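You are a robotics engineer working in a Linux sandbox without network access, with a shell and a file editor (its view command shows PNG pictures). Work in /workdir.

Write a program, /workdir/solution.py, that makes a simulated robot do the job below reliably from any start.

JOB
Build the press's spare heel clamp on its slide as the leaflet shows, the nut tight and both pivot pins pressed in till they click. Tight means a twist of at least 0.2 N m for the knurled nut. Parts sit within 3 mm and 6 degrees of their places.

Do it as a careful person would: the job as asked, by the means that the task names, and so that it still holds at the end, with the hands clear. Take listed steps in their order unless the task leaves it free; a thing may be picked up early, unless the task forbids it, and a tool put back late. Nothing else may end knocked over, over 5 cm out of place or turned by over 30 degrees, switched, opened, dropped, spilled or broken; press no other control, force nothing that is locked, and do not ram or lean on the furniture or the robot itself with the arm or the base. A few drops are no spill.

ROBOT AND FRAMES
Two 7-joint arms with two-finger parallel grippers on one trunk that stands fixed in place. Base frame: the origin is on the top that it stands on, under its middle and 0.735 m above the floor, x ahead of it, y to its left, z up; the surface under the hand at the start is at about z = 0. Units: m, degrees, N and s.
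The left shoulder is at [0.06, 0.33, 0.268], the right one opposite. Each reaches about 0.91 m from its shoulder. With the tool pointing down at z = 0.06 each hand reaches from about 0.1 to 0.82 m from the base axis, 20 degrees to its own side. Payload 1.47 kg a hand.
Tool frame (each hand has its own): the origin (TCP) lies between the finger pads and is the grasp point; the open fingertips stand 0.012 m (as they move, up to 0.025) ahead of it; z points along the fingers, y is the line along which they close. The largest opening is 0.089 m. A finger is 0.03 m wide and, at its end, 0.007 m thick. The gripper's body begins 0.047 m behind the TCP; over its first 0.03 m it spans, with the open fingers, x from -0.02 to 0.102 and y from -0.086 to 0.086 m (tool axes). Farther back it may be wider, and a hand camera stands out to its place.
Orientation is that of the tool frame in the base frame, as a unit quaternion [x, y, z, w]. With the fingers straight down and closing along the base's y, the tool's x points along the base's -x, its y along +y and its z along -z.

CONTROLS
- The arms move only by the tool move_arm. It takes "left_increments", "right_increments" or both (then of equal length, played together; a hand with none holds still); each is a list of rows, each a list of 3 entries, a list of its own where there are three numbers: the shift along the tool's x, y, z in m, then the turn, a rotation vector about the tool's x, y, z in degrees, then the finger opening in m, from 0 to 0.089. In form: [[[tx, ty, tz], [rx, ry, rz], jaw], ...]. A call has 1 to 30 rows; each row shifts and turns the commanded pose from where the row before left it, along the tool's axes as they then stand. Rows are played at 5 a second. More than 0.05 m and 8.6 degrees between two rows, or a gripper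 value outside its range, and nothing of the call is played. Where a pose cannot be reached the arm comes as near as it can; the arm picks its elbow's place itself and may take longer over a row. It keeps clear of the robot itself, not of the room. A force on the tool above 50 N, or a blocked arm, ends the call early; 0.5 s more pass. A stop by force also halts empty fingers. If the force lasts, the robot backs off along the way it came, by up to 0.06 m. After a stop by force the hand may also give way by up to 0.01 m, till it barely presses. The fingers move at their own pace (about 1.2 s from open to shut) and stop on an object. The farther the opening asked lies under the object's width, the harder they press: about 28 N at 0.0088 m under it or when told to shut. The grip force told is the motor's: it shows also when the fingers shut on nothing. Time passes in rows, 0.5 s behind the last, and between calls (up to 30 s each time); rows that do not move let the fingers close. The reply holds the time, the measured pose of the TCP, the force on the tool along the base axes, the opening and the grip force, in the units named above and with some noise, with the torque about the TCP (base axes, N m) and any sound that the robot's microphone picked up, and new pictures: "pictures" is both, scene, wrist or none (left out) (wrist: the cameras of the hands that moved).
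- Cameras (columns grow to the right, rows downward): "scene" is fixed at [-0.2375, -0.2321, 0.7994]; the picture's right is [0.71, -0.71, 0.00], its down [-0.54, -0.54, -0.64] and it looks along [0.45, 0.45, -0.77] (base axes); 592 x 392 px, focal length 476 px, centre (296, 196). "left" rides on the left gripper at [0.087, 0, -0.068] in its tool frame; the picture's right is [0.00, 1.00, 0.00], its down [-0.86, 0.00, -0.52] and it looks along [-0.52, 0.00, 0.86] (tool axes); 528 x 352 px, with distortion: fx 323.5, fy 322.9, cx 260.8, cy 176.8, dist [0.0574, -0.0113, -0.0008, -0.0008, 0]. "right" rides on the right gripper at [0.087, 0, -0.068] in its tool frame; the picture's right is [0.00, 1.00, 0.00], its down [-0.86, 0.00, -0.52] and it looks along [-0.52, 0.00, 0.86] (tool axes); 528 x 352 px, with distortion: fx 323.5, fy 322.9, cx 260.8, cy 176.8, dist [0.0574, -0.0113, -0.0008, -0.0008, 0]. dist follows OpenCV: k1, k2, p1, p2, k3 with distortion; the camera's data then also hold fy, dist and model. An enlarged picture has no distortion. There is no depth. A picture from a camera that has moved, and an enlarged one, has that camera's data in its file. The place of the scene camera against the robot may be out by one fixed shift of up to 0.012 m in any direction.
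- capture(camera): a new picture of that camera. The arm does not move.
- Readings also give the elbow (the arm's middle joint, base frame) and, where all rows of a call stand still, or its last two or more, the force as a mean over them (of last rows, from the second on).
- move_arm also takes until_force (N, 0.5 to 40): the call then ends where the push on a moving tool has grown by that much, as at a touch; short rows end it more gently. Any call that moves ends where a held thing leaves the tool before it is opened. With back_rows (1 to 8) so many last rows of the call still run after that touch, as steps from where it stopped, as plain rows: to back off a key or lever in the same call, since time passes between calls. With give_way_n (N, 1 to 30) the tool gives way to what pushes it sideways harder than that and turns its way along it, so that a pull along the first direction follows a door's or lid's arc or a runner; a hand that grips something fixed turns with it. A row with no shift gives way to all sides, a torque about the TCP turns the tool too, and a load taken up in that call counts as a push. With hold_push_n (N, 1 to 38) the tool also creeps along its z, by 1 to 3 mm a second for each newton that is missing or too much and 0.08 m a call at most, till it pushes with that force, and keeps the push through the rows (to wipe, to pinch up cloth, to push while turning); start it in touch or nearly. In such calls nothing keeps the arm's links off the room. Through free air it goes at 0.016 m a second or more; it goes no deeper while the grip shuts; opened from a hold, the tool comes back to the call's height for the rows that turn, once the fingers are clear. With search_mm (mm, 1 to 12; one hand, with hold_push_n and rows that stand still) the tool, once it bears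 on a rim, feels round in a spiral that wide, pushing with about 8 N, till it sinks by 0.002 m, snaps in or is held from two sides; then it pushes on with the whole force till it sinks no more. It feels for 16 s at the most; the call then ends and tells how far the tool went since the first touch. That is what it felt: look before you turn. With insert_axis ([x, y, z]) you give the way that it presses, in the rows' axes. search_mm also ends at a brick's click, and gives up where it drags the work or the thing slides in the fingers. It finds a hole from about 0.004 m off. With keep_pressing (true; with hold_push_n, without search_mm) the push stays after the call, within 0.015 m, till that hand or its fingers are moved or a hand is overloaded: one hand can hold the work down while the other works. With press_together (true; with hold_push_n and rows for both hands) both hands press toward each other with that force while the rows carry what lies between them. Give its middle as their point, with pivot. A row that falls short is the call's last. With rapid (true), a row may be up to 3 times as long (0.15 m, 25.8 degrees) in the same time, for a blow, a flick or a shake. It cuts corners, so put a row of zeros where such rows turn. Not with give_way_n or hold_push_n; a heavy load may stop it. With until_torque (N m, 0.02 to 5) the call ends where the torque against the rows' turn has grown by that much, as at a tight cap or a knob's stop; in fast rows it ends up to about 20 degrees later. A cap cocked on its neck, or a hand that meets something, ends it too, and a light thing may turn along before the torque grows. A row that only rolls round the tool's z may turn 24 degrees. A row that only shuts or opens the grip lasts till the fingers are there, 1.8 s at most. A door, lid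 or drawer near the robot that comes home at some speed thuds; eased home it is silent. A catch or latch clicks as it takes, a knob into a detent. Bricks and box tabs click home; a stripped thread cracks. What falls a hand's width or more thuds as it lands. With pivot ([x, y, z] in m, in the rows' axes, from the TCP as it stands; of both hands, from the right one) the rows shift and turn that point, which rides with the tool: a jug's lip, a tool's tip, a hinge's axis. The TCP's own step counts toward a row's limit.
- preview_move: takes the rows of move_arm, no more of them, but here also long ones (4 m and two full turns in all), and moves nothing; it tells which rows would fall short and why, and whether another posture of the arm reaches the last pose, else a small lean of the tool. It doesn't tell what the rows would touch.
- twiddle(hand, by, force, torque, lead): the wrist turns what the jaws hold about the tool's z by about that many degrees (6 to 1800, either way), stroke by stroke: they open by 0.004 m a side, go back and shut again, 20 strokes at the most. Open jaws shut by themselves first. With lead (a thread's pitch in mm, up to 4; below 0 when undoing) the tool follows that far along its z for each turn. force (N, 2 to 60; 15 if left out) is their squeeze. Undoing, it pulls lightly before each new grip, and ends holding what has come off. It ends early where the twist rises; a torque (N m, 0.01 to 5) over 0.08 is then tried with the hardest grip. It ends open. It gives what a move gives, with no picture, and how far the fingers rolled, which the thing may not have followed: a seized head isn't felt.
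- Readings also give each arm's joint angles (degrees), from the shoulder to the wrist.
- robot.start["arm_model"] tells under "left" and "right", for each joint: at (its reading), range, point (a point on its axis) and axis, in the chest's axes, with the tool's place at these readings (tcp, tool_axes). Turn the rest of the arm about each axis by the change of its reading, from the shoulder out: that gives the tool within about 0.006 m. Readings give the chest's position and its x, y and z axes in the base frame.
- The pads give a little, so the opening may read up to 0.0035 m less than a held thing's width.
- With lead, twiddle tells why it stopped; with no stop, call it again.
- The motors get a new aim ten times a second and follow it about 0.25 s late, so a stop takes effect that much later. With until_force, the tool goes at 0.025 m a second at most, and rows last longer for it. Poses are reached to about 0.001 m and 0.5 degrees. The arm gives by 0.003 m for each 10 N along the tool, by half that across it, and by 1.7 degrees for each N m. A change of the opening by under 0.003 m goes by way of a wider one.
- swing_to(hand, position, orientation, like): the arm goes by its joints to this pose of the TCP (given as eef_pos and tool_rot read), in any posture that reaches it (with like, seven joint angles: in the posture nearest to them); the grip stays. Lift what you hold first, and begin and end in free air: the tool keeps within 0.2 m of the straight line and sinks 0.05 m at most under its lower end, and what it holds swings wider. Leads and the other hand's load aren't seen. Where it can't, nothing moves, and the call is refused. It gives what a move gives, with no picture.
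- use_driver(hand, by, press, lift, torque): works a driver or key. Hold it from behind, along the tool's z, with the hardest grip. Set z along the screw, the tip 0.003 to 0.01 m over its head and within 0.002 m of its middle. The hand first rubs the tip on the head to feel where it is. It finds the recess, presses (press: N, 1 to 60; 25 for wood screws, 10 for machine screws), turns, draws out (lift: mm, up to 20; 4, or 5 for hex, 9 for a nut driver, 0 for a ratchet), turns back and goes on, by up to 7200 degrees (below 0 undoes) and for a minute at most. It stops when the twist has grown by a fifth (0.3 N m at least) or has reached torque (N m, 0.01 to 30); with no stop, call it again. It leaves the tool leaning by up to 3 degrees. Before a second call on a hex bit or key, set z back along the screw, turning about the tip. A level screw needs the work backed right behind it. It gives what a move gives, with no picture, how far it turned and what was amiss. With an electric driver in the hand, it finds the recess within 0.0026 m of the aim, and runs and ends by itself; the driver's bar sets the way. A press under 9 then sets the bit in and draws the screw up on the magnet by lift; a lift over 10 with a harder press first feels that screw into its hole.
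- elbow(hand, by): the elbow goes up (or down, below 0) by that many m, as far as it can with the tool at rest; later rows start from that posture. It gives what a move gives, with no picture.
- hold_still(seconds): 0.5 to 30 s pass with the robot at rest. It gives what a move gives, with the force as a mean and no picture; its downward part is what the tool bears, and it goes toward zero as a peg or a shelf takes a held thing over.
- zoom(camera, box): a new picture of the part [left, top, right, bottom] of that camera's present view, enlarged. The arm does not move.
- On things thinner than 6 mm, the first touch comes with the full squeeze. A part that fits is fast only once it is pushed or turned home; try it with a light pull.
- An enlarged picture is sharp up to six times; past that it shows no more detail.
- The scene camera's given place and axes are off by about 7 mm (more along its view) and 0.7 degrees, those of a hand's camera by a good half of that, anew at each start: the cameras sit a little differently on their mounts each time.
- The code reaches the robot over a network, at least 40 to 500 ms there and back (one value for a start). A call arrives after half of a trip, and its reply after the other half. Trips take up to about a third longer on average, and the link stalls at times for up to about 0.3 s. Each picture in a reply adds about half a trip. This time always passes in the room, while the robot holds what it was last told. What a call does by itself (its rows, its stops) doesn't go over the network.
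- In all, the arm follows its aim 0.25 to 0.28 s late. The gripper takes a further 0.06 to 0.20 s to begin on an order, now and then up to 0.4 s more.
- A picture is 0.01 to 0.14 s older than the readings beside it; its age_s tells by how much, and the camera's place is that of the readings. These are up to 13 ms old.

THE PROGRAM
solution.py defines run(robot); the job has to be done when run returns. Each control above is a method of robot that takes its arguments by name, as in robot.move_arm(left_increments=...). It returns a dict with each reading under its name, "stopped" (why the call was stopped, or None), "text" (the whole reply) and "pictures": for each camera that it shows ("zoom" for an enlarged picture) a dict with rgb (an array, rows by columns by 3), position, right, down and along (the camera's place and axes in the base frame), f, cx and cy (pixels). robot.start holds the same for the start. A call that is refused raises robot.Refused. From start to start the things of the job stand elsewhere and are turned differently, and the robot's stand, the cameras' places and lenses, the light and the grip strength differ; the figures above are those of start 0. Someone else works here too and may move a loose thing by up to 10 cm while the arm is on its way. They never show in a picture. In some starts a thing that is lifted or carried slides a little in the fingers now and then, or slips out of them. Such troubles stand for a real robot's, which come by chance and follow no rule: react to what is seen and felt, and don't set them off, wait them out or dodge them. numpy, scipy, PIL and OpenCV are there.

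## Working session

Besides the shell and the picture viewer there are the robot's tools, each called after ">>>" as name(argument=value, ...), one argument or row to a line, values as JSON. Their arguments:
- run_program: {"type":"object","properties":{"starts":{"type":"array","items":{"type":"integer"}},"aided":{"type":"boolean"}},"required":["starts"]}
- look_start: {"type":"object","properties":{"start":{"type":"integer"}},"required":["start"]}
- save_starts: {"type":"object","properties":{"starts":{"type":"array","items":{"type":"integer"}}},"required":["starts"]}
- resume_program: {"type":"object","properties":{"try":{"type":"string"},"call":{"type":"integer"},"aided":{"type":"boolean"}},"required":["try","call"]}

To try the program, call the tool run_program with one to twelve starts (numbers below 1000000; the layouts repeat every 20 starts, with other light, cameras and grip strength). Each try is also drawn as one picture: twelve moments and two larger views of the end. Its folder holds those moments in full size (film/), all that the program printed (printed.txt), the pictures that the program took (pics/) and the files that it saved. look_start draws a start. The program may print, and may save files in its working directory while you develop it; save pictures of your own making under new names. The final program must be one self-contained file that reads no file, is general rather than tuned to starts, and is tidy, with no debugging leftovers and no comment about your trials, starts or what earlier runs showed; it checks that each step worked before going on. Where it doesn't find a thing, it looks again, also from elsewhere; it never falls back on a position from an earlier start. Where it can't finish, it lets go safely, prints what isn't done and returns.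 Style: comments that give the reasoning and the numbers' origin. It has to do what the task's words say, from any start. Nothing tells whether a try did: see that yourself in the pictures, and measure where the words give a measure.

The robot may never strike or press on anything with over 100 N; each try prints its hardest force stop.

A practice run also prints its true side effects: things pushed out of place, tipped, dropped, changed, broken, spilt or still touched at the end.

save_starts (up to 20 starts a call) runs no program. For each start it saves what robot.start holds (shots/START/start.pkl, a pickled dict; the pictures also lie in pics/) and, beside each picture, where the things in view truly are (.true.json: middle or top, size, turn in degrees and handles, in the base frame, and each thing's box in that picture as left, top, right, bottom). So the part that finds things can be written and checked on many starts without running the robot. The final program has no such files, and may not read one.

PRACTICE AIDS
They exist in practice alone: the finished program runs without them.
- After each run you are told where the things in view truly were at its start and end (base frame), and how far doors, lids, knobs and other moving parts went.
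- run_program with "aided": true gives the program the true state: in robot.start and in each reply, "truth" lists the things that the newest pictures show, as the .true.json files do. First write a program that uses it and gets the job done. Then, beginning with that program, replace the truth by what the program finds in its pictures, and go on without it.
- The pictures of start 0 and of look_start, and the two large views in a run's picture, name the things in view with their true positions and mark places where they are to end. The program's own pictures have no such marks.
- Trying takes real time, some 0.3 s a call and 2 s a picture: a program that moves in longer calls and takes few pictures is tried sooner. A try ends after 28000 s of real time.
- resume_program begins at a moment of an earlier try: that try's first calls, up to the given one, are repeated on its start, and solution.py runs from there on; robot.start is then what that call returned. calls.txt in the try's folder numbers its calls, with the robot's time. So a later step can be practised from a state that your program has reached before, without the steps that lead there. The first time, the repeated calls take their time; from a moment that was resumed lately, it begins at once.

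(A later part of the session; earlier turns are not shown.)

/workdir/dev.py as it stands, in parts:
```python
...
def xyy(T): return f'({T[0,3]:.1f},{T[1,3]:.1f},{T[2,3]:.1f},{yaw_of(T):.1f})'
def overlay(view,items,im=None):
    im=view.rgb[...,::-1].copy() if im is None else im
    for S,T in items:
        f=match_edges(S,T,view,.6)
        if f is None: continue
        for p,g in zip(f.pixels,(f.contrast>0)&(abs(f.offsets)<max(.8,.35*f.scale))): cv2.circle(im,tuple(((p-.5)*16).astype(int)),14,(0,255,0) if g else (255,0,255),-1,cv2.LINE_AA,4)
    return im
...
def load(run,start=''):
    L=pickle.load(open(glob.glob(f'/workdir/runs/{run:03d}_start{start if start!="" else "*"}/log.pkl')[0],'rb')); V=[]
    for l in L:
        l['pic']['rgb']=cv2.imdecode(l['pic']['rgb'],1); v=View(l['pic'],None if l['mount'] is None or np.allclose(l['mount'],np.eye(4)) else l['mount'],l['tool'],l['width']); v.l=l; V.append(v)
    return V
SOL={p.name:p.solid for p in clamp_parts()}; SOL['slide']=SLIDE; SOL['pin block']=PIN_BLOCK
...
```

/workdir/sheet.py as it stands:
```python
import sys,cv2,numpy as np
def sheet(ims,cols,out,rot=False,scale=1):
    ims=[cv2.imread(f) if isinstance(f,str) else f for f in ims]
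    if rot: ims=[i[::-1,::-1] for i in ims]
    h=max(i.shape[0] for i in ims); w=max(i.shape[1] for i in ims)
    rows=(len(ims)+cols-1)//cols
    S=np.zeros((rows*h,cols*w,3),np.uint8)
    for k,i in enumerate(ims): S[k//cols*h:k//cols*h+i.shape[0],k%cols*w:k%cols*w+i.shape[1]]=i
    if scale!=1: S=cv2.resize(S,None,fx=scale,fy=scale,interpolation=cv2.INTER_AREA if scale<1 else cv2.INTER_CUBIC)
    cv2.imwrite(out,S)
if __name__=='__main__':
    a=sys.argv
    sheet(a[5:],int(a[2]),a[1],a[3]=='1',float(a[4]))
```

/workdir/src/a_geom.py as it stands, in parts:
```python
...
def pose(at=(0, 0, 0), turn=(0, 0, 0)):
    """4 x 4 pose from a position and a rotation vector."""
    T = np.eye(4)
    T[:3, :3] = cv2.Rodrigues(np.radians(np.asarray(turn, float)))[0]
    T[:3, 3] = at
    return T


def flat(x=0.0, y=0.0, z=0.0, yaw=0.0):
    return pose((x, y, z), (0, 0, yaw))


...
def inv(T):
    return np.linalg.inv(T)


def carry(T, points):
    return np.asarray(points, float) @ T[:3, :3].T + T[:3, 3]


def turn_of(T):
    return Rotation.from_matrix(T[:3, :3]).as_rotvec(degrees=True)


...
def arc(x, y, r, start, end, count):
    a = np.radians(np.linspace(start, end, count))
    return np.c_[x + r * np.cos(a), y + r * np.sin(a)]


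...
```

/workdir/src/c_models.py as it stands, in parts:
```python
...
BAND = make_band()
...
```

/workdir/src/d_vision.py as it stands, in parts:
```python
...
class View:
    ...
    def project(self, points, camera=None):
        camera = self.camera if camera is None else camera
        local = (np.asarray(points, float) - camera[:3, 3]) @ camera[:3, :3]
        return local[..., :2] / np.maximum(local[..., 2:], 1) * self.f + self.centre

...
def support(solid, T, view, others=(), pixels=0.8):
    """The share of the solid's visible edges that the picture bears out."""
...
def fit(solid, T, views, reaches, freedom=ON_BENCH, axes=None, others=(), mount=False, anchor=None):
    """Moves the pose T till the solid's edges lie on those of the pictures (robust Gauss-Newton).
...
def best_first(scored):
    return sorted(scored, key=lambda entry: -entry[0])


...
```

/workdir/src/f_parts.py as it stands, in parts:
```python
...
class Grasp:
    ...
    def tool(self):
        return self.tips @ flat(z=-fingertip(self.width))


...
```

```bash
cd /workdir && grep -n "until_torque" -B1 runs/018_start7/trace.txt | cut -c1-260 | head -40; grep -i "heard" runs/018_start*/trace.txt | cut -c1-60,200-400; ls runs/018_start7; cat runs/018_start7/printed.txt | head -30
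```

```text
190-190 t538.0 l play<grip<tighten  p[335.4 322.2  58.6] F[-1.3, -2.1, 0.1] M[0.0, 0.03, 0.01] w26.7 q[  5 -18  -4 168  -2  30 -24] 
191:191 t542.6 l play<tighten<fit_part {'until_torque': 0.35} p[335.1 322.3  58.3] F[-1.9, -2.4, 1.0] M[0.01, -0.03, 0.23] w26.7 q[ 10 -18 -10 168  -6  30 -57] 
--
194-194 t548.8 l play<grip<tighten  p[335.3 322.6  57.6] F[-2.1, -1.8, 0.9] M[-0.06, 0.04, -0.02] w27.0 q[  5 -18  -4 168  -2  30 -24] 
195:195 t552.9 l play<tighten<fit_part {'until_torque': 0.35} p[335.2 322.7  58. ] F[-1.4, -1.7, -0.1] M[-0.03, 0.0, 0.19] w26.9 q[ 10 -18 -11 168  -6  30 -57] 
--
198-198 t557.9 l play<grip<tighten  p[334.6 322.8  58.6] F[-3.1, -4.5, 0.6] M[-0.08, 0.04, -0.05] w27.0 q[  5 -18  -4 168  -2  30 -24] 
199:199 t562.5 l play<tighten<fit_part {'until_torque': 0.35} p[335.4 322.3  58.3] F[-2.8, -1.3, 0.9] M[-0.05, 0.15, 0.18] w27.1 q[ 10 -18 -10 168  -6  30 -57] 
--
202-202 t567.5 l play<grip<tighten  p[335.2 322.7  58. ] F[-0.3, -0.8, 0.3] M[-0.05, 0.0, 0.01] w27.2 q[  5 -18  -4 168  -2  30 -24] 
203:203 t572.1 l play<tighten<fit_part {'until_torque': 0.35} p[335.  322.9  58.4] F[-3.9, -1.5, 0.0] M[-0.06, 0.14, 0.14] w26.6 q[ 10 -18 -10 168  -7  30 -56] 
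--
206-206 t577.0 l play<grip<tighten  p[334.9 322.6  58.4] F[-1.9, -1.8, 1.4] M[-0.03, 0.0, -0.14] w27.3 q[  5 -18  -4 168  -2  30 -24] 
207:207 t581.6 l play<tighten<fit_part {'until_torque': 0.35} p[334.7 323.4  58.3] F[1.8, 0.4, 0.2] M[-0.02, -0.02, 0.14] w26.6 q[ 10 -18 -11 168  -7  30 -57] 
--
210-210 t586.4 l play<grip<tighten  p[335.4 322.4  58.2] F[-0.7, -1.2, 1.0] M[-0.09, 0.0, -0.06] w27.2 q[  5 -18  -4 168  -2  30 -24] 
211:211 t590.9 l play<tighten<fit_part {'until_torque': 0.35} p[334.8 322.9  58.5] F[-1.9, -4.8, 0.6] M[0.0, -0.01, 0.02] w26.6 q[ 11 -18 -11 168  -6  30 -57] 
--
214-214 t596.4 l play<grip<tighten  p[334.6 322.9  58.9] F[-2.0, -4.1, 0.5] M[-0.09, 0.0, 0.02] w27.3 q[  5 -18  -4 168  -2  30 -24] 
215:215 t600.5 l play<tighten<fit_part {'until_torque': 0.35} p[334.9 322.9  58.6] F[-2.5, -1.0, 2.1] M[-0.03, 0.04, 0.01] w26.9 q[ 10 -18 -10 168  -7  30 -56] 
--
218-218 t605.5 l play<grip<tighten  p[335.3 322.2  59. ] F[-1.1, -2.0, 0.3] M[-0.05, 0.06, 0.05] w27.3 q[  5 -18  -4 168  -2  30 -24] 
219:219 t610.0 l play<tighten<fit_part {'until_torque': 0.35} p[335.1 322.6  58.1] F[-2.3, 0.2, 1.7] M[0.0, 0.05, 0.1] w27.1 q[ 11 -18 -11 168  -6  30 -57] 
--
222-222 t614.8 l play<grip<tighten  p[334.9 322.7  57.8] F[-1.5, -4.7, 0.5] M[-0.08, 0.03, -0.04] w27.1 q[  5 -18  -4 168  -2  30 -24] 
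223:223 t619.3 l play<tighten<fit_part {'until_torque': 0.35} p[334.8 322.9  57.8] F[-0.7, -0.6, -0.4] M[0.02, -0.01, -0.07] w26.9 q[ 10 -18 -11 168  -7  30 -57] 
--
226-226 t624.4 l play<grip<tighten  p[334.7 322.6  58.2] F[-0.2, -1.8, 0.1] M[-0.09, 0.05, -0.02] w27.5 q[  5 -18  -4 168  -3  30 -24] 
227:227 t629.0 l play<tighten<fit_part {'until_torque': 0.35} p[334.8 323.   58.1] F[-3.8, -2.3, 0.7] M[-0.07, 0.09, 0.01] w26.8 q[ 11 -18 -11 168  -6  30 -57] 
--
230-230 t633.8 l play<grip<tighten  p[335.1 322.5  58.1] F[0.3, -2.6, 1.0] M[-0.06, -0.01, -0.08] w27.3 q[  5 -18  -4 168  -2  30 -24] 
231:231 t638.0 l play<tighten<fit_part {'until_torque': 0.35} p[334.9 322.7  57.6] F[-3.2, -2.2, 0.7] M[-0.03, -0.05, -0.01] w26.7 q[ 10 -18 -10 168  -7  30 -57] 
--
234-234 t643.0 l play<grip<tighten  p[334.8 322.7  58.1] F[-0.3, -3.5, 0.8] M[-0.05, 0.01, -0.07] w27.1 q[  5 -18  -4 168  -2  30 -24] 
235:235 t647.6 l play<tighten<fit_part {'until_torque': 0.35} p[335.1 322.8  58.2] F[-2.6, -1.8, -1.4] M[-0.01, 0.04, -0.02] w26.7 q[ 11 -18 -11 168  -6  30 -57] 
--
238-238 t652.4 l play<grip<tighten  p[334.6 322.9  58.9] F[-2.1, -1.6, 1.4] M[-0.05, 0.02, 0.04] w27.2 q[  5 -18  -4 168  -2  30 -24] 
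239:239 t656.9 l play<tighten<fit_part {'until_torque': 0.35} p[334.8 322.9  58.4] F[-3.4, -2.3, 1.6] M[-0.04, 0.01, -0.03] w26.9 q[ 10 -18 -11 168  -7  30 -57] 
--
242-242 t661.7 l play<grip<tighten  p[335.2 322.5  58.7] F[-1.4, -3.2, 1.0] M[-0.11, 0.03, -0.02] w27.1 q[  5 -18  -4 168  -2  30 -24] 
runs/018_start0/trace.txt:264 t599.8 r play<line<press {'unt (right hand): the force on the tool changed by as much as was asked
calls.txt
dbg.txt
film
film.png
log.pkl
pics
printed.txt
solution.py
states.pkl
trace.txt
```

```bash
cd /workdir && python3 -c "
from dev import *
V=load(18,4); W=load(18,7); ims=[]
for v in (V[18],V[19],V[26],W[18],W[19],W[27]):
    ims.append(overlay(v,[(SOL[n],T) for n,T in v.l['items']]))
sheet(ims,3,'pics/a.png')
"
```

```text
(no output)
```

View /workdir/pics/a.png

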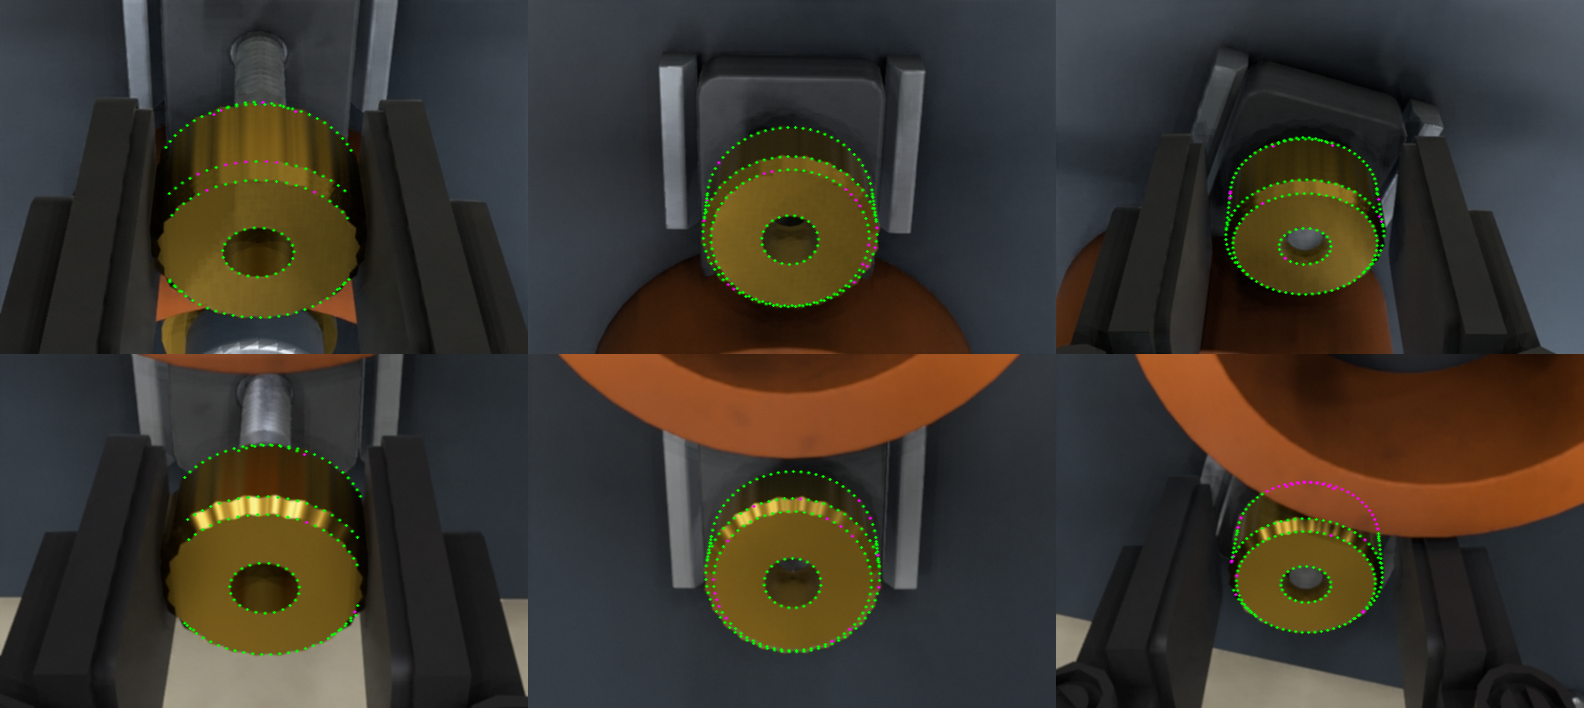

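```bash
cd /workdir && sed -n 186,192p runs/018_start7/calls.txt | cut -c1-150; cat > solution.py <<'E'
import numpy as np
def run(robot):
    def mv(rows,**k):
        return robot.move_arm(left_increments=[[[0,0,0],[0,0,a],j] for a,j in rows],**k)
    for rep in range(2):
        r=mv([(0,0)]); r=mv([(0,0)]*4); print('grip',r['left_finger_force'],r['left_width'],r['left_moment'])
        out=[]
        for k in range(18):
            r=mv([(2,0)] if rep==0 else [(2,0),(0,0),(0,0),(0,0)]); out.append((r['left_moment'][2],round(1000*r['left_width'],1)))
        print(out)
        r=robot.hold_still(seconds=1); print(r['left_moment']); r=robot.hold_still(seconds=1); print(r['left_moment'])
        mv([(0,.034)]); mv([(-18,.034)]*2)
    for lim in (.2,.24,.28,.32):
        mv([(0,0)]); r0=mv([(0,0)]); r=mv([(2,0)]*18,until_torque=lim)
        from scipy.spatial.transform import Rotation as R
        a=np.degrees((R.from_quat(r0['left_tool_rot']).inv()*R.from_quat(r['left_tool_rot'])).as_rotvec()[2])
        print(lim,r['stopped'],round(a,1),r['left_moment'])
        mv([(0,.034)]); mv([(-a/2,.034)]*2)
    r=robot.twiddle(hand='left',by=30,force=40,torque=0.3,lead=1.25); print(r['text'][-500:])
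E
```

```text
186 525.9 s move_arm
187 535.2 s move_arm
188 535.5 s zoom
189 536.6 s move_arm
190 538.0 s move_arm
191 542.6 s move_arm
192 545.1 s move_arm
```

>>> resume_program(
  try="018_start7",
  call=189,
)

```text
start 7: the program ran to its end; ended at 634 s after 69 calls; force stops 0; side effects: none; picture: runs/019_start7/film.png
truly, at the start (base frame, m): height ring middle [0.495, 0.437, 0.006], turned -67.0 degrees; last pin middle [0.59, 0.325, 0.038], turned -79.0 degrees; heel band middle [0.19, -0.029, 0.018], turned 56.0 degrees; clamp arm middle [0.263, 0.174, 0.014], turned 53.0 degrees; clamp arm middle [0.178, 0.131, 0.014], turned 34.0 degrees; tie bar middle [0.371, 0.494, 0.005], turned 21.0 degrees; knurled nut middle [0.422, 0.43, 0.009], turned -33.0 degrees; pivot pin middle [0.539, 0.315, 0.024], turned -79.0 degrees; pivot pin middle [0.641, 0.335, 0.024], turned -79.0 degrees; heel clamp leaflet middle [0.215, 0.59, 0.133], turned 47.0 degrees; cedar heel block middle [0.575, 0.564, 0.025], turned 139.0 degrees; pin block middle [0.59, 0.325, 0.014], turned 11.0 degrees; brass tube middle [0.725, 0.604, 0.018], turned -45.0 degrees; brass tube middle [0.753, 0.576, 0.018], turned -45.0 degrees; tube rest middle [0.739, 0.591, 0.009], turned 45.0 degrees
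truly, at the end (base frame, m): height ring middle [0.386, 0.272, 0.024], turned -75.0 degrees; last pin middle [0.385, 0.273, 0.04], turned -87.0 degrees; heel band middle [0.37, 0.288, 0.036], turned 45.0 degrees; clamp arm middle [0.263, 0.174, 0.014], turned 53.0 degrees; clamp arm middle [0.178, 0.131, 0.014], turned 34.0 degrees; tie bar middle [0.371, 0.494, 0.005], turned 21.0 degrees; knurled nut middle [0.335, 0.323, 0.037], turned -109.0 degrees; pivot pin middle [0.539, 0.315, 0.024], turned -79.0 degrees; pivot pin middle [0.641, 0.335, 0.024], turned -79.0 degrees; pin block middle [0.59, 0.325, 0.014], turned 11.0 degrees; heel clamp leaflet middle [0.215, 0.59, 0.133], turned 47.0 degrees; cedar heel block middle [0.575, 0.564, 0.025], turned 139.0 degrees; shoe care box middle [0.282, -0.517, 0.015], turned 135.0 degrees; blue polish tin middle [0.579, -0.616, 0.015], turned 132.0 degrees; black polish tin middle [0.512, -0.697, 0.015], turned 122.0 degrees
grip 21.8 0.027 [-0.05, -0.04, -0.03]
[(0.13, 27.0), (0.22, 27.0), (0.33, 27.0), (0.18, 27.0), (0.24, 27.0), (0.14, 27.0), (0.17, 27.7), (0.15, 27.7), (0.12, 27.7), (0.14, 27.7), (0.07, 27.7), (0.05, 27.7), (0.08, 27.7), (0.09, 27.1), (0.01, 27.1), (-0.01, 26.8), (0.13, 26.8), (0.17, 26.8)]
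[0.13, 0.02, 0.12]
[0.05, 0.14, 0.1]
grip 21.6 0.0271 [0.05, 0.04, -0.08]
[(0.02, 26.9), (-0.04, 26.9), (0.17, 26.9), (0.16, 26.9), (0.24, 27.2), (0.15, 27.2), (0.14, 27.2), (0.12, 27.8), (0.02, 27.8), (0.15, 27.8), (0.07, 27.8), (0.13, 27.8), (0.04, 27.8), (0.02, 27.0), (-0.06, 27.0), (-0.08, 27.0), (0.01, 26.7), (0.16, 26.7)]
[-0.02, -0.03, 0.04]
[-0.02, 0.08, 0.08]
0.2 stopped in row 5 (left hand): the torque grew by the amount asked; the commanded pose is now the measured one 7.0 [-0.05, 0.01, -0.08]
0.24 stopped in row 6 (left hand): the torque grew by the amount asked; the commanded pose is now the measured one 7.8 [-0.01, 0.02, 0.01]
0.28 stopped in row 6 (left hand): the torque grew by the amount asked; the commanded pose is now the measured one 8.5 [0.02, 0.0, -0.01]
0.32 None 35.8 [-0.03, -0.01, 0.12]
w: [0.0217, 0.3418, 0.5634]
right_eef_pos: [0.4632, -0.3906, 0.328]
right_tool_rot: [0.856, 0.516, 0.002, 0.0]
right_wrist_force: [-0.4, 0.2, 0.6]
right_mean force: [0.14, 0.1, 0.04]
right_moment: [0.01, -0.01, 0.01]
right_width: 0.0889
right_finger_force: 0.1
right_joint angles: [-9.6, -14.0, 0.8, 115.2, 0.4, 78.6, -71.0]
right_elbow: [0.0402, -0.3267, 0.5678]
chest position: [0.0002, 0.0001, 0.2679]
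chest axes: [[1.0, 0.0, 0.0], [0.0, 1.0, 0.0], [0.0, 0.0, 1.0]]
fingers rolled: 30.0
strokes: 1
```

```bash
cd /workdir && cat > solution.py <<'E'
import numpy as np
from scipy.spatial.transform import Rotation as R
def run(robot):
    def mv(rows,**k):
        return robot.move_arm(left_increments=[[[0,0,0],[0,0,a],j] for a,j in rows],**k)
    r0=mv([(0,.034)])
    def ang(r): return np.degrees((R.from_quat(r0['left_tool_rot']).inv()*R.from_quat(r['left_tool_rot'])).as_rotvec()[2])
    for step in (1,4):
      for phase in (0,8,15,22):
        mv([(phase,.034)]); mv([(0,0)]); out=[]
        for lim in (.1,.21,.25,.3,.35,.4):
            r=mv([(step,0)]*int(12/step),until_torque=lim); out.append((lim,bool(r['stopped']),float(round(ang(r),1)),r['left_moment'][2]))
            if ang(r)>26: break
        print(step,phase,out)
        mv([(0,.034)]); mv([(-ang(r)/2,.034)]*2)
    r=robot.twiddle(hand='left',by=30,force=40,torque=0.25,lead=1.25); print(r['stopped'],r['text'][:200],r['text'][-60:])
E
```

```text
(no output)
```

>>> resume_program(
  try="018_start7",
  call=189,
)

```text
start 7: the program ran to its end; ended at 637 s after 62 calls; force stops 0; side effects: none; picture: runs/020_start7/film.png
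truly, at the start (base frame, m): height ring middle [0.495, 0.437, 0.006], turned -67.0 degrees; last pin middle [0.59, 0.325, 0.038], turned -79.0 degrees; heel band middle [0.19, -0.029, 0.018], turned 56.0 degrees; clamp arm middle [0.263, 0.174, 0.014], turned 53.0 degrees; clamp arm middle [0.178, 0.131, 0.014], turned 34.0 degrees; tie bar middle [0.371, 0.494, 0.005], turned 21.0 degrees; knurled nut middle [0.422, 0.43, 0.009], turned -33.0 degrees; pivot pin middle [0.539, 0.315, 0.024], turned -79.0 degrees; pivot pin middle [0.641, 0.335, 0.024], turned -79.0 degrees; heel clamp leaflet middle [0.215, 0.59, 0.133], turned 47.0 degrees; cedar heel block middle [0.575, 0.564, 0.025], turned 139.0 degrees; pin block middle [0.59, 0.325, 0.014], turned 11.0 degrees; brass tube middle [0.725, 0.604, 0.018], turned -45.0 degrees; brass tube middle [0.753, 0.576, 0.018], turned -45.0 degrees; tube rest middle [0.739, 0.591, 0.009], turned 45.0 degrees
truly, at the end (base frame, m): height ring middle [0.386, 0.272, 0.024], turned -75.0 degrees; last pin middle [0.385, 0.273, 0.04], turned -87.0 degrees; heel band middle [0.37, 0.288, 0.036], turned 45.0 degrees; clamp arm middle [0.263, 0.174, 0.014], turned 53.0 degrees; clamp arm middle [0.178, 0.131, 0.014], turned 34.0 degrees; tie bar middle [0.371, 0.494, 0.005], turned 21.0 degrees; knurled nut middle [0.335, 0.323, 0.037], turned -109.0 degrees; pivot pin middle [0.539, 0.315, 0.024], turned -79.0 degrees; pivot pin middle [0.641, 0.335, 0.024], turned -79.0 degrees; pin block middle [0.59, 0.325, 0.014], turned 11.0 degrees; heel clamp leaflet middle [0.215, 0.59, 0.133], turned 47.0 degrees; cedar heel block middle [0.575, 0.564, 0.025], turned 139.0 degrees; shoe care box middle [0.282, -0.517, 0.015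], turned 135.0 degrees; blue polish tin middle [0.579, -0.616, 0.015], turned 132.0 degrees; black polish tin middle [0.512, -0.697, 0.015], turned 122.0 degrees
1 0 [(0.1, True, 1.9, -0.14), (0.21, True, 3.1, -0.1), (0.25, True, 4.3, -0.08), (0.3, True, 5.6, -0.05), (0.35, False, 17.1, 0.15), (0.4, False, 29.2, 0.04)]
1 8 [(0.1, True, 8.2, -0.01), (0.21, True, 8.4, 0.02), (0.25, False, 19.8, 0.19), (0.3, False, 32.0, 0.03)]
1 15 [(0.1, True, 15.3, -0.07), (0.21, False, 27.3, 0.02)]
1 22 [(0.1, True, 22.3, -0.07), (0.21, False, 34.1, 0.0)]
4 0 [(0.1, True, 7.0, -0.06), (0.21, True, 8.4, -0.01), (0.25, True, 10.9, 0.05), (0.3, False, 22.5, 0.15), (0.35, False, 34.9, -0.03)]
4 8 [(0.1, True, 8.4, -0.09), (0.21, True, 8.8, 0.01), (0.25, True, 9.7, 0.0), (0.3, False, 21.2, 0.14), (0.35, False, 33.5, 0.0)]
4 15 [(0.1, True, 16.1, -0.07), (0.21, False, 28.0, 0.08)]
4 22 [(0.1, True, 24.0, -0.16), (0.21, False, 35.6, 0.05)]
the twist at the wrist rose to the torque asked for t: 636.4
left_eef_pos: [0.3364, 0.3216, 0.0562]
left_tool_rot: [0.949, -0.315, -0.003, 0.001]
left_wrist_force: [-0.2, 0.6, 0.7]
left_mean force: [-0.19, 0.18, 0.06]
left_moment: [-0.01, 0.02, 0.02]
l stopped: the twist at the wrist rose to the torque asked for
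```

```bash
cd /workdir && cat > solution.py <<'E'
import numpy as np
from scipy.spatial.transform import Rotation as R
def run(robot):
    def mv(rows,**k):
        return robot.move_arm(left_increments=[[[0,0,0],[0,0,a],j] for a,j in rows],**k)
    r0=mv([(0,.034)])
    def nut(): return [t for t in robot.capture(camera='left')['truth'] if 'nut' in t['name']][0]
    print(nut())
    def ang(r): return np.degrees((R.from_quat(r0['left_tool_rot']).inv()*R.from_quat(r['left_tool_rot'])).as_rotvec()[2])
    m=[robot.hold_still(seconds=.5)['left_moment'][2] for k in range(12)]; print(np.mean(m),np.std(m))
    for lim in (.2,.24,.27,.3,.33,.37,.42,.5):
        r=robot.twiddle(hand='left',by=34,force=40,torque=lim,lead=1.25); print(lim,r['t'],r['stopped'],r['fingers rolled'],r['strokes'],round(ang(r),1),r['left_width'],r['left_eef_pos'],{k:v for k,v in nut().items() if 'turn' in k or 'yaw' in k})
        mv([(0,.034)]); mv([(-ang(r)/2,.034)]*2)
E
```

```text
(no output)
```

>>> resume_program(
  try="018_start7",
  call=189,
  aided=true,
)

```text
start 7: the program ran to its end; ended at 653 s after 46 calls; force stops 0; side effects: none; picture: runs/021_start7/film.png
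truly, at the start (base frame, m): height ring middle [0.495, 0.437, 0.006], turned -67.0 degrees; last pin middle [0.59, 0.325, 0.038], turned -79.0 degrees; heel band middle [0.19, -0.029, 0.018], turned 56.0 degrees; clamp arm middle [0.263, 0.174, 0.014], turned 53.0 degrees; clamp arm middle [0.178, 0.131, 0.014], turned 34.0 degrees; tie bar middle [0.371, 0.494, 0.005], turned 21.0 degrees; knurled nut middle [0.422, 0.43, 0.009], turned -33.0 degrees; pivot pin middle [0.539, 0.315, 0.024], turned -79.0 degrees; pivot pin middle [0.641, 0.335, 0.024], turned -79.0 degrees; heel clamp leaflet middle [0.215, 0.59, 0.133], turned 47.0 degrees; cedar heel block middle [0.575, 0.564, 0.025], turned 139.0 degrees; pin block middle [0.59, 0.325, 0.014], turned 11.0 degrees; brass tube middle [0.725, 0.604, 0.018], turned -45.0 degrees; brass tube middle [0.753, 0.576, 0.018], turned -45.0 degrees; tube rest middle [0.739, 0.591, 0.009], turned 45.0 degrees
truly, at the end (base frame, m): height ring middle [0.386, 0.272, 0.024], turned -75.0 degrees; last pin middle [0.385, 0.273, 0.04], turned -87.0 degrees; heel band middle [0.37, 0.288, 0.036], turned 45.0 degrees; clamp arm middle [0.263, 0.174, 0.014], turned 53.0 degrees; clamp arm middle [0.178, 0.131, 0.014], turned 34.0 degrees; tie bar middle [0.371, 0.494, 0.005], turned 21.0 degrees; knurled nut middle [0.335, 0.323, 0.037], turned -108.0 degrees; pivot pin middle [0.539, 0.315, 0.024], turned -79.0 degrees; pivot pin middle [0.641, 0.335, 0.024], turned -79.0 degrees; pin block middle [0.59, 0.325, 0.014], turned 11.0 degrees; heel clamp leaflet middle [0.215, 0.59, 0.133], turned 47.0 degrees; cedar heel block middle [0.575, 0.564, 0.025], turned 139.0 degrees; shoe care box middle [0.282, -0.517, 0.015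], turned 135.0 degrees; blue polish tin middle [0.579, -0.616, 0.015], turned 132.0 degrees; black polish tin middle [0.512, -0.697, 0.015], turned 122.0 degrees
{'name': 'knurled nut', 'centre': [0.335, 0.323, 0.037], 'size': [0.028, 0.028, 0.018], 'yaw': -105.0, 'tilt': 0, 'foot_top_z': [0.028, 0.046]}
-0.0033333333333333353 0.015456030825826176
0.2 565.1 the twist at the wrist rose to the torque asked for 1.0 2 3.5 0.0414 [0.3357, 0.322, 0.0586] {'yaw': -106.0}
0.24 580.5 the twist at the wrist rose to the torque asked for 1.0 2 5.8 0.0413 [0.335, 0.3227, 0.0581] {'yaw': -107.0}
0.27 595.9 the twist at the wrist rose to the torque asked for 1.0 2 7.6 0.0412 [0.3348, 0.3228, 0.0579] {'yaw': -107.0}
0.3 605.1 None 34.0 1 33.7 0.0411 [0.3348, 0.323, 0.0577] {'yaw': -107.0}
0.33 621.6 None 34.0 2 32.9 0.0413 [0.3349, 0.3229, 0.0573] {'yaw': -108.0}
0.37 630.8 None 34.0 1 34.0 0.0408 [0.3346, 0.3233, 0.0573] {'yaw': -108.0}
0.42 640.6 None 34.0 1 33.8 0.0415 [0.3345, 0.3234, 0.0575] {'yaw': -108.0}
0.5 650.1 None 34.0 1 34.1 0.0414 [0.3335, 0.3231, 0.058] {'yaw': -108.0}
```

```bash
cd /workdir && sed -n "/== red arm's/,\$p" runs/018_start0/dbg.txt | cut -c1-200 | head -24; sed -n 250,275p runs/018_start0/trace.txt | cut -c1-250
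```

```text
== red arm's pivot pin 538.8
  choose right 4.77 4.77 True [array([ 74., 188.,  56., 127.,   8.,   6.]), array([ 69., 511.,  58.,  21.,   4.,  -9.])]
  sight 39 red arm's pivot pin 0.92 (115.3,-150.1,27.9,106.8)
  grip 17.4 miss [0.8 0.2 0.4] [ 0.8 -1.3  3.4]
  held 40 0.94 [-0.5 -0.7  0.2] [-0.  -0.5 -0. ] 17.4
  down [-1.2 -0.3  8.8] [ 0.4 -1.   1.4]
  search [-0.7 -0.6  1.2] [-0.3  0.4 -1. ] h: [0.0004, -0.0002, -0.0069] | stopped in row 3 (right hand): it sank and bears again, or is held from two sides
  check 41 red arm's pivot pin 0.95 (-0.2,-0.0,1.6,-0.0)
  choose right 2.09 2.09 True [array([ 70., 515.,  70.,   6.,   0.,   0.])]
  press 10 [0.3 0.4 0. ] [0.5 0.3 1.3] heard: snap | stopped in row 20 (right hand): the force on the tool changed by as much as was asked
  press 20 [-0.4  0.9  0.2] [-1.   0.4  0.6] stopped in row 24 (right hand): the force on the tool changed by as much as was asked
  press 30 [ 0.9 -1.1  0. ] [ 0.4 -0.8  1.4] stopped in row 30 (right hand): the force on the tool changed by as much as was asked
  press 38 [-0.7  0.2  0.1] [-0.6 -2.2  3. ] stops so far: 1, the hardest at 62 N | stopped in row 2 (right hand): the force on the tool passed its limit at 62 N (the readings are from after the stop)
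  check 42 red arm's pivot pin 0.97 (0.0,0.1,-0.7,0.0)
red arm's pivot pin: it does not click
SETBACK 627.3 [239.8 149.3  59.2]
  choose right 2.09 2.09 True [array([ 70., 515.,  70.,   6.,   0.,   0.])]
  press 10 [-0.4 -0.1 -0.2] [0.2 0.4 0.5] stops so far: 1, the hardest at 62 N | stopped in row 18 (right hand): the force on the tool changed by as much as was asked
  press 20 [0.8 0.8 0.1] [0.2 0.3 0.8] stops so far: 1, the hardest at 62 N | stopped in row 24 (right hand): the force on the tool changed by as much as was asked
  press 30 [-0.6 -0.8 -0.2] [ 0.  -1.   1.2] stops so far: 1, the hardest at 62 N | stopped in row 30 (right hand): the force on the tool changed by as much as was asked
  press 38 [-0.4  1.1 -0.1] [ 0.2 -1.   2.3] stops so far: 2, the hardest at 62 N | stopped in row 2 (right hand): the force on the tool passed its limit at 59 N (the readings are from after the stop)
  check 43 red arm's pivot pin 0.96 (-0.0,0.1,-0.7,0.0)
red arm's pivot pin: it does not click
SETBACK 663.4 [239.8 149.3  59.2]
250 preview_move r reaches<try_travel<bring 40
251 t573.0 r play<try_travel<bring  p[240.6 149.2  91.4] F[0.4, -0.1, 0.1] M[-0.02, 0.01, -0.02] w17.4 q[ 96  16 -28 126  21  32 -37] 
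252 zoom r look<_look2<see_held 40
253 t575.0 r play<line<insert  p[239.  150.2  85.3] F[-0.4, -0.3, 0.5] M[-0.02, -0.04, -0.02] w17.4 q[ 96  17 -27 126  22  31 -38] 
254 t579.0 r play<line<insert {'until_force': 5} p[239.3 149.6  66.8] F[0.4, -1.0, 1.4] M[0.0, 0.0, -0.04] w17.4 q[ 94  19 -25 127  24  28 -40] stopped in row 16 (right hand): the force on the tool changed by as much as was asked
255 t585.5 r play<insert<put_on {'hold_push_n': 10, 'search_mm': 3} p[239.8 149.3  59.2] F[-0.3, 0.4, -1.0] M[0.01, -0.01, -0.01] w17.4 q[ 92  20 -23 128  27  26 -42] the right tool went since the first touch: [0.0004, -0.0002, -0.0069] | stopped in 
256 t586.9 r play<grip<let_go  p[239.8 149.4  60.2] F[-0.8, 0.1, -0.6] M[-0.05, -0.02, 0.01] w25.3 q[ 92  20 -23 128  27  26 -42] 
257 t588.8 r play<line<let_go  p[240.  146.2  79.6] F[0.2, 0.4, -0.3] M[0.03, 0.03, 0.0] w25.3 q[ 94  16 -25 128  23  29 -40] 
258 t590.4 r play<line<let_go  p[240.2 135.4 128.8] F[1.0, 0.5, -0.1] M[-0.01, -0.02, 0.06] w25.3 q[ 95   8 -28 129  15  34 -34] 
259 zoom r look<_look2<check 41
260 preview_move r reaches<can_visit<choose 42
261 preview_move r reaches<try_travel<<genexpr> 42
262 t594.0 r play<try_travel<<genexpr>  p[239.2 151.9  78.8] F[-1.2, 0.5, -0.1] M[-0.01, 0.01, 0.04] w0.1 q[ 97  23 -29 117  15  44 -16] 
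263 t595.0 r play<grip<press  p[239.3 151.6  78.8] F[0.5, -0.5, -0.2] M[0.0, 0.03, 0.01] w0.1 q[ 97  23 -29 117  15  44 -16] 
264 t599.8 r play<line<press {'until_force': 10} p[240.1 152.6  70.4] F[0.5, 0.3, 1.3] M[0.01, 0.01, 0.0] w0.1 q[ 96  24 -28 117  16  43 -17] heard: snap | stopped in row 20 (right hand): the force on the tool changed by as much as was asked
265 t601.1 r play<line<press  p[239.7 152.4  78.3] F[0.4, 0.7, -0.3] M[0.01, 0.0, -0.01] w0.1 q[ 96  23 -28 117  15  44 -16] 
266 t606.8 r play<line<press {'until_force': 20} p[239.4 153.1  70.6] F[-1.0, 0.4, 0.6] M[-0.02, 0.01, 0.05] w0.1 q[ 96  24 -28 117  16  43 -16] stopped in row 24 (right hand): the force on the tool changed by as much as was asked
267 t608.0 r play<line<press  p[239.6 151.3  78.2] F[-0.7, 0.4, 0.2] M[-0.04, 0.02, -0.05] w0.1 q[ 96  22 -28 117  15  43 -16] 
268 t614.9 r play<line<press {'until_force': 30} p[240.7 151.1  70.4] F[0.4, -0.8, 1.4] M[0.0, -0.05, 0.01] w0.1 q[ 95  23 -27 117  16  43 -17] stopped in row 30 (right hand): the force on the tool changed by as much as was asked
269 t616.1 r play<line<press  p[238.4 152.4  78.2] F[-0.6, -0.7, 0.1] M[0.0, 0.03, -0.02] w0.1 q[ 95  22 -27 117  14  44 -16] 
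270 t622.9 r play<line<press {'until_force': 38} p[239.3 152.7  70.3] F[-4.8, -11.5, 27.1] M[-0.38, 0.13, 0.0] w0.1 q[ 95  24 -26 117  15  43 -16] 
271 t624.5 r play<line<press {'until_force': 38} p[239.1 152.4  70.5] F[-0.6, -2.2, 3.0] M[-0.02, 0.04, 0.0] w0.1 q[ 94  23 -26 117  15  43 -16] stops so far: 1, the hardest at 62 N | stopped in row 2 (right hand): the force on the tool passed its li
272 t625.7 r play<line<press  p[240.3 152.5  77.1] F[-0.6, 0.1, -0.4] M[-0.03, 0.01, 0.0] w0.1 q[ 94  22 -26 117  14  43 -15] stops so far: 1, the hardest at 62 N
273 t627.3 r play<line<press  p[240.7 152.2 122.7] F[0.2, -0.9, 0.8] M[-0.01, 0.02, 0.0] w30.1 q[ 95  17 -27 116  10  49 -13] stops so far: 1, the hardest at 62 N
274 zoom r look<_look2<check 42
275 preview_move r reaches<can_visit<choose 43
```

```bash
cd /workdir && sed -n "/== heel band/,\$p" runs/018_start13/dbg.txt | cut -c1-200 | head -24; grep -n "" runs/018_start13/trace.txt | sed -n 66,92p | cut -d: -f2- | cut -c1-290
```

```text
== heel band 142.9
  choose right 4.03 4.03 True [array([ 69., 372.,  46., -28.,  10.,  18.]), array([  2., 152.,  64.,  58., -17.,  10.])]
  sight 14 heel band 0.87 (222.8,20.7,-2.7,-18.9)
  grip 15.1 miss [-2.3 -0.1 -0.6] [0.2 0.3 0.3]
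  held 15 0.19 [ 0.6  0.9 -0.6] [0.  0.2 0.3] 15.9
heel band: the right hand did not get to its goal 
SETBACK 181.6 [202.8  33.5 115.9]
  sight 16 heel band 0.86 (216.6,20.1,-0.5,-15.7)
  choose right 4.02 4.02 True [array([ 70., 369.,  46., -26.,   9.,  18.]), array([  2., 152.,  64.,  58., -17.,  10.])]
  sight 17 heel band 0.82 (215.2,18.7,-2.7,-15.8)
  grip 15.8 miss [ 0.2 -0.2  0.1] [ 0.9 -0.4  1.1]
heel band: the right hand did not get to its goal 
SETBACK 216.7 [195.   34.2 120.8]
  sight 18 heel band 0.85 (209.1,19.2,-0.6,-13.1)
  choose right 4.01 4.01 True [array([ 71., 364.,  46., -24.,   8.,  18.]), array([  2., 152.,  64.,  58., -17.,  10.])]
  sight 19 heel band 0.91 (207.2,17.7,-2.7,-13.2)
  grip 15.6 miss [-1.  -0.3  1.3] [ 1.5 -1.7  0.9]
heel band: the right hand did not get to its goal 
SETBACK 252.8 [182.5  31.8 119.7]
  sight 20 heel band 0.88 (197.8,19.6,-0.5,-9.6)
  choose right 4.0 4.0 True [array([ 73., 359.,  46., -22.,   8.,  19.]), array([  2., 152.,  64.,  58., -17.,  10.])]
  sight 21 heel band 0.98 (196.1,17.2,-2.7,-9.8)
  grip 15.8 miss [-0.4 -0.4  0.8] [ 0.7 -1.  -0.1]
heel band: the right hand did not get to its goal 
66 t120.9 r play<grip<pick  p[  72.7 -513.8   69.9] F[-0.6, 0.2, 0.3] M[0.01, 0.01, -0.01] w9.4 q[-71 -24 -18 167  -7  57   9] 
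67 t123.3 r play<line<rise  p[  72.4 -514.7  105.3] F[0.2, 0.4, -1.4] M[0.0, -0.01, 0.0] w9.4 q[-71 -31 -17 164  -7  66  10] 
68 preview_move r reaches<try_travel<bring 12
69 t128.7 r play<try_travel<bring  p[ 173.2 -312.7  101.6] F[-0.3, 1.1, -1.0] M[-0.01, 0.0, 0.01] w9.4 q[-11 -54  20 176  16  78  -8] 
70 zoom r look<_look2<see_held 12
71 t130.4 r play<line<insert  p[ 173.4 -314.    96.7] F[0.6, 0.3, 0.0] M[0.0, 0.01, -0.01] w9.4 q[ -9 -64  19 180  17  78  -8] 
72 t132.7 r play<line<insert {'until_force': 5} p[ 173.6 -314.9   92.4] F[0.3, 0.2, -0.2] M[0.0, -0.02, -0.01] w9.4 q[ 20 -64 -22 181 -17  77  19] stopped in row 5 (right hand): the force on the tool changed by as much as was asked
73 t138.4 r play<insert<put_on {'hold_push_n': 10, 'search_mm': 3} p[ 170.9 -315.1   73. ] F[2.2, 0.4, 0.9] M[0.03, 0.03, 0.03] w9.4 q[ 35 -68 -47 181 -38  80  33] the right tool went since the first touch: [-0.0028, 0.0002, -0.0191] | stopped in row 3 (right hand): it sank and bears again
74 t139.6 r play<grip<let_go  p[ 170.8 -315.1   72.9] F[-0.1, 0.1, -0.2] M[0.01, -0.04, 0.03] w16.8 q[ 35 -68 -46 181 -38  80  33] 
75 t141.3 r play<line<let_go  p[ 176.6 -315.6   92.7] F[-0.7, 0.0, -0.4] M[-0.01, 0.02, -0.03] w16.8 q[ 37 -70 -43 178 -34  83  34] 
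76 t142.9 r play<line<let_go  p[ 189.3 -316.   140.4] F[0.4, -0.2, 0.9] M[0.0, -0.01, 0.02] w16.8 q[ 42 -70 -38 171 -27  90  35] 
77 zoom r look<_look2<check 13
78 t145.9 r raise_elbow<choose<plan {'by': np.float64(0.0586)} p[ 189.2 -316.   140.3] F[0.2, -0.7, -0.7] M[-0.02, 0.02, 0.03] w16.8 q[ 40 -69 -37 171 -26  89  34] 
79 preview_move r reaches<can_visit<choose 14
80 preview_move r reaches<try_travel<<genexpr> 14
81 t150.4 r play<try_travel<<genexpr>  p[211.5  34.8 111.8] F[-0.7, -0.4, 0.3] M[-0.01, -0.01, -0.01] w28.2 q[101  12 -39 124  16  67  12] 
82 zoom r look<_look2<approach 14
83 t152.4 r play<line<pick  p[203.1  26.   78.7] F[-0.1, -0.3, 0.3] M[-0.04, 0.01, -0.01] w28.2 q[100  14 -37 128  18  61  10] 
84 t155.0 r play<line<pick {'until_force': 6} p[190.4  17.5  47. ] F[-0.4, -0.8, 0.1] M[-0.02, 0.0, -0.01] w28.2 q[100  16 -35 132  20  56   9] 
85 t156.5 r play<grip<pick  p[190.5  17.6  47.3] F[0.2, 0.3, 0.3] M[-0.07, -0.14, -0.02] w15.1 q[100  16 -35 132  20  56   9] 
86 t157.9 r play<line<rise  p[190.8  17.3  58.6] F[-0.4, 0.5, -1.5] M[-0.02, -0.04, 0.0] w15.1 q[101  14 -36 131  19  57  10] 
87 preview_move r reaches<try_travel<bring 15
88 t165.1 r play<try_travel<bring  p[ 213.4 -327.9  122. ] F[3.8, 2.1, 4.4] M[-0.18, 0.38, -0.1] w15.1 q[ 61 -64 -42 170 -41  91  -6] 
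89 t166.3 r play<try_travel<bring  p[ 214.2 -327.4  104.6] F[3.4, -0.9, 9.9] M[-0.1, 0.27, 0.13] w15.9 q[ 60 -62 -44 172 -44  87  -6] 
90 zoom r look<_look2<see_held 15
91 t168.1 r play<line<insert  p[ 214.1 -327.2  104.1] F[-2.5, -0.3, 31.1] M[0.05, 0.5, 0.07] w15.9 q[ 60 -61 -44 172 -44  87  -6] 
92 preview_move r reaches<try_travel<<genexpr> 16
```

```bash
cd /workdir && python3 -c "
from dev import *
V=load(18,13); ims=[overlay(v,[(SOL[n],T) for n,T in v.l['items']]) for v in (V[13],V[14],V[15])]
sheet(ims,3,'pics/a.png')
"; ls runs/018_start13/film; sed -n 93,96p runs/018_start13/trace.txt | cut -c1-200;  grep -n "bring" runs/018_start13/trace.txt | grep -v preview | cut -c1-200 | tail -8
```

```text
00_0s.png
01_26s.png
02_55s.png
03_76s.png
04_95s.png
05_123s.png
06_146s.png
07_186s.png
08_222s.png
09_267s.png
10_336s.png
11_393s.png
93 t175.3 r play<try_travel<<genexpr>  p[183.4  18.4  51.1] F[-7.1, -4.1, 16.0] M[-0.01, -0.35, -0.07] w14.8 q[108  16 -42 132  22  56   8] 
94 t176.6 r play<line<rise {'until_force': 4} p[183.6  17.7  50.4] F[-0.4, -0.4, -0.5] M[-0.07, -0.05, 0.03] w14.8 q[108  16 -42 132  22  56   9] stopped in row 3 (right hand): the force on the tool c
95 t178.2 r play<grip<let_go  p[185.1  16.6  50.7] F[-0.1, -0.9, 0.4] M[0.0, 0.0, -0.02] w21.2 q[108  17 -42 132  22  57   8] 
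96 t180.0 r play<line<let_go  p[190.7  20.7  68.9] F[0.3, -0.1, 0.4] M[-0.04, 0.0, -0.01] w21.2 q[107  15 -42 130  20  60  10] 
88:88 t165.1 r play<try_travel<bring  p[ 213.4 -327.9  122. ] F[3.8, 2.1, 4.4] M[-0.18, 0.38, -0.1] w15.1 q[ 61 -64 -42 170 -41  91  -6] 
89:89 t166.3 r play<try_travel<bring  p[ 214.2 -327.4  104.6] F[3.4, -0.9, 9.9] M[-0.1, 0.27, 0.13] w15.9 q[ 60 -62 -44 172 -44  87  -6] 
110:110 t203.6 r play<try_travel<bring  p[ 214.4 -325.   106.4] F[3.6, -0.1, 9.8] M[-0.11, 0.3, 0.11] w14.4 q[ 63 -62 -46 171 -45  89  -4] 
130:130 t239.4 r play<try_travel<bring  p[ 214.3 -327.   105.4] F[1.6, -0.9, 11.6] M[-0.06, 0.38, -0.04] w14.6 q[ 62 -62 -46 171 -44  88  -5] 
150:150 t276.0 r play<try_travel<bring  p[ 214.1 -327.6  105. ] F[4.3, -1.0, 14.3] M[-0.08, 0.33, 0.02] w15.2 q[ 59 -60 -43 172 -43  86  -6] 
169:169 t311.0 r play<try_travel<bring  p[ 214.3 -326.9  105.3] F[3.9, -1.7, 14.4] M[-0.14, 0.38, 0.04] w14.9 q[ 62 -61 -45 171 -44  88  -5] 
189:189 t346.1 r play<try_travel<bring  p[ 215.1 -324.9  108.8] F[0.8, -2.5, 11.9] M[-0.18, 0.27, 0.08] w14.2 q[ 59 -59 -42 171 -41  86  -6] 
208:208 t379.5 r play<try_travel<bring  p[ 214.6 -324.6  107.1] F[3.4, -1.8, 14.0] M[0.0, 0.27, 0.02] w13.9 q[ 61 -61 -44 171 -43  87  -5] 
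```

View /workdir/pics/a.png

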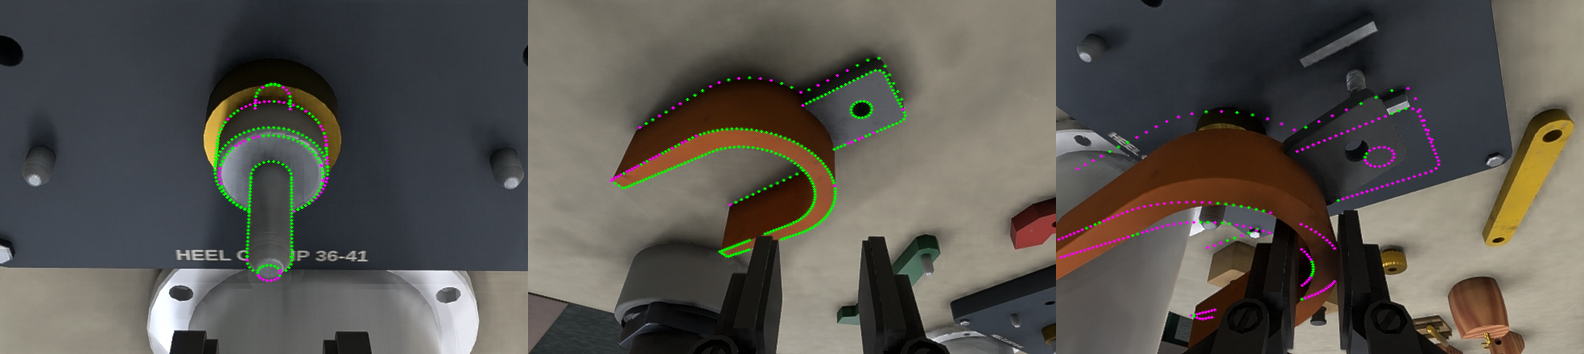

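```bash
cd /workdir && python3 -c "
from dev import *
V=load(18,13); v=V[15]; T0=v.l['items'][0][1]; A=v.tool@flat(z=18)
res=[]
for a in range(-40,41,5):
  for dz in (-6,0,6):
    T=A@pose((0,0,dz),(0,a,0))@inv(A)@T0
    T=fit(BAND,T,[v],(6,5,4,3,2,1.5,1,.7),(8,3,8,10,10,10),A); res.append((support(BAND,T,v),T))
s,T=best_first(res)[0]; print(s,xyy(T),turn_of(T),(inv(A)@T@inv(T0)@A)[:3,3],turn_of(inv(A)@T@inv(T0)@A)); print(carry(T,[(-113,-41,0),(-113,-41,36),(-113,41,0),(-113,41,36)]))
ims=[overlay(v,[(BAND,T)])]
for k in (1,2,3,4,5):
    w=V[k]; im=w.rgb[...,::-1].copy()
    for r,z in ((65,0),(65,12),(48,13),(48,60),(48,110),(48,150),(48,200)):
        for p in w.project(np.c_[arc(60,-330,r,0,360,50),np.full(50,z)]):
            if abs(p).max()<2000: cv2.circle(im,tuple(p.astype(int)),1,(0,0,255),-1)
    ims.append(im)
sheet(ims,3,'pics/a.png')
"; grep cal runs/018_start13/dbg.txt
```

```text
0.9260869565217391 (232.1,-322.1,45.4,1.8) [-12.05  16.64   1.75] [-1.77 -0.93  1.21] [  7.41 -18.88  -4.68]
[[ 126.34 -362.11   86.15]
 [ 136.45 -354.55  119.86]
 [ 121.4  -281.94   69.64]
 [ 131.52 -274.38  103.35]]
  cal right (169.2,-314.0,0.0,0.1) [-0.1  1.4 -5.5] [ 0.2 -0.2 -0.5]
```

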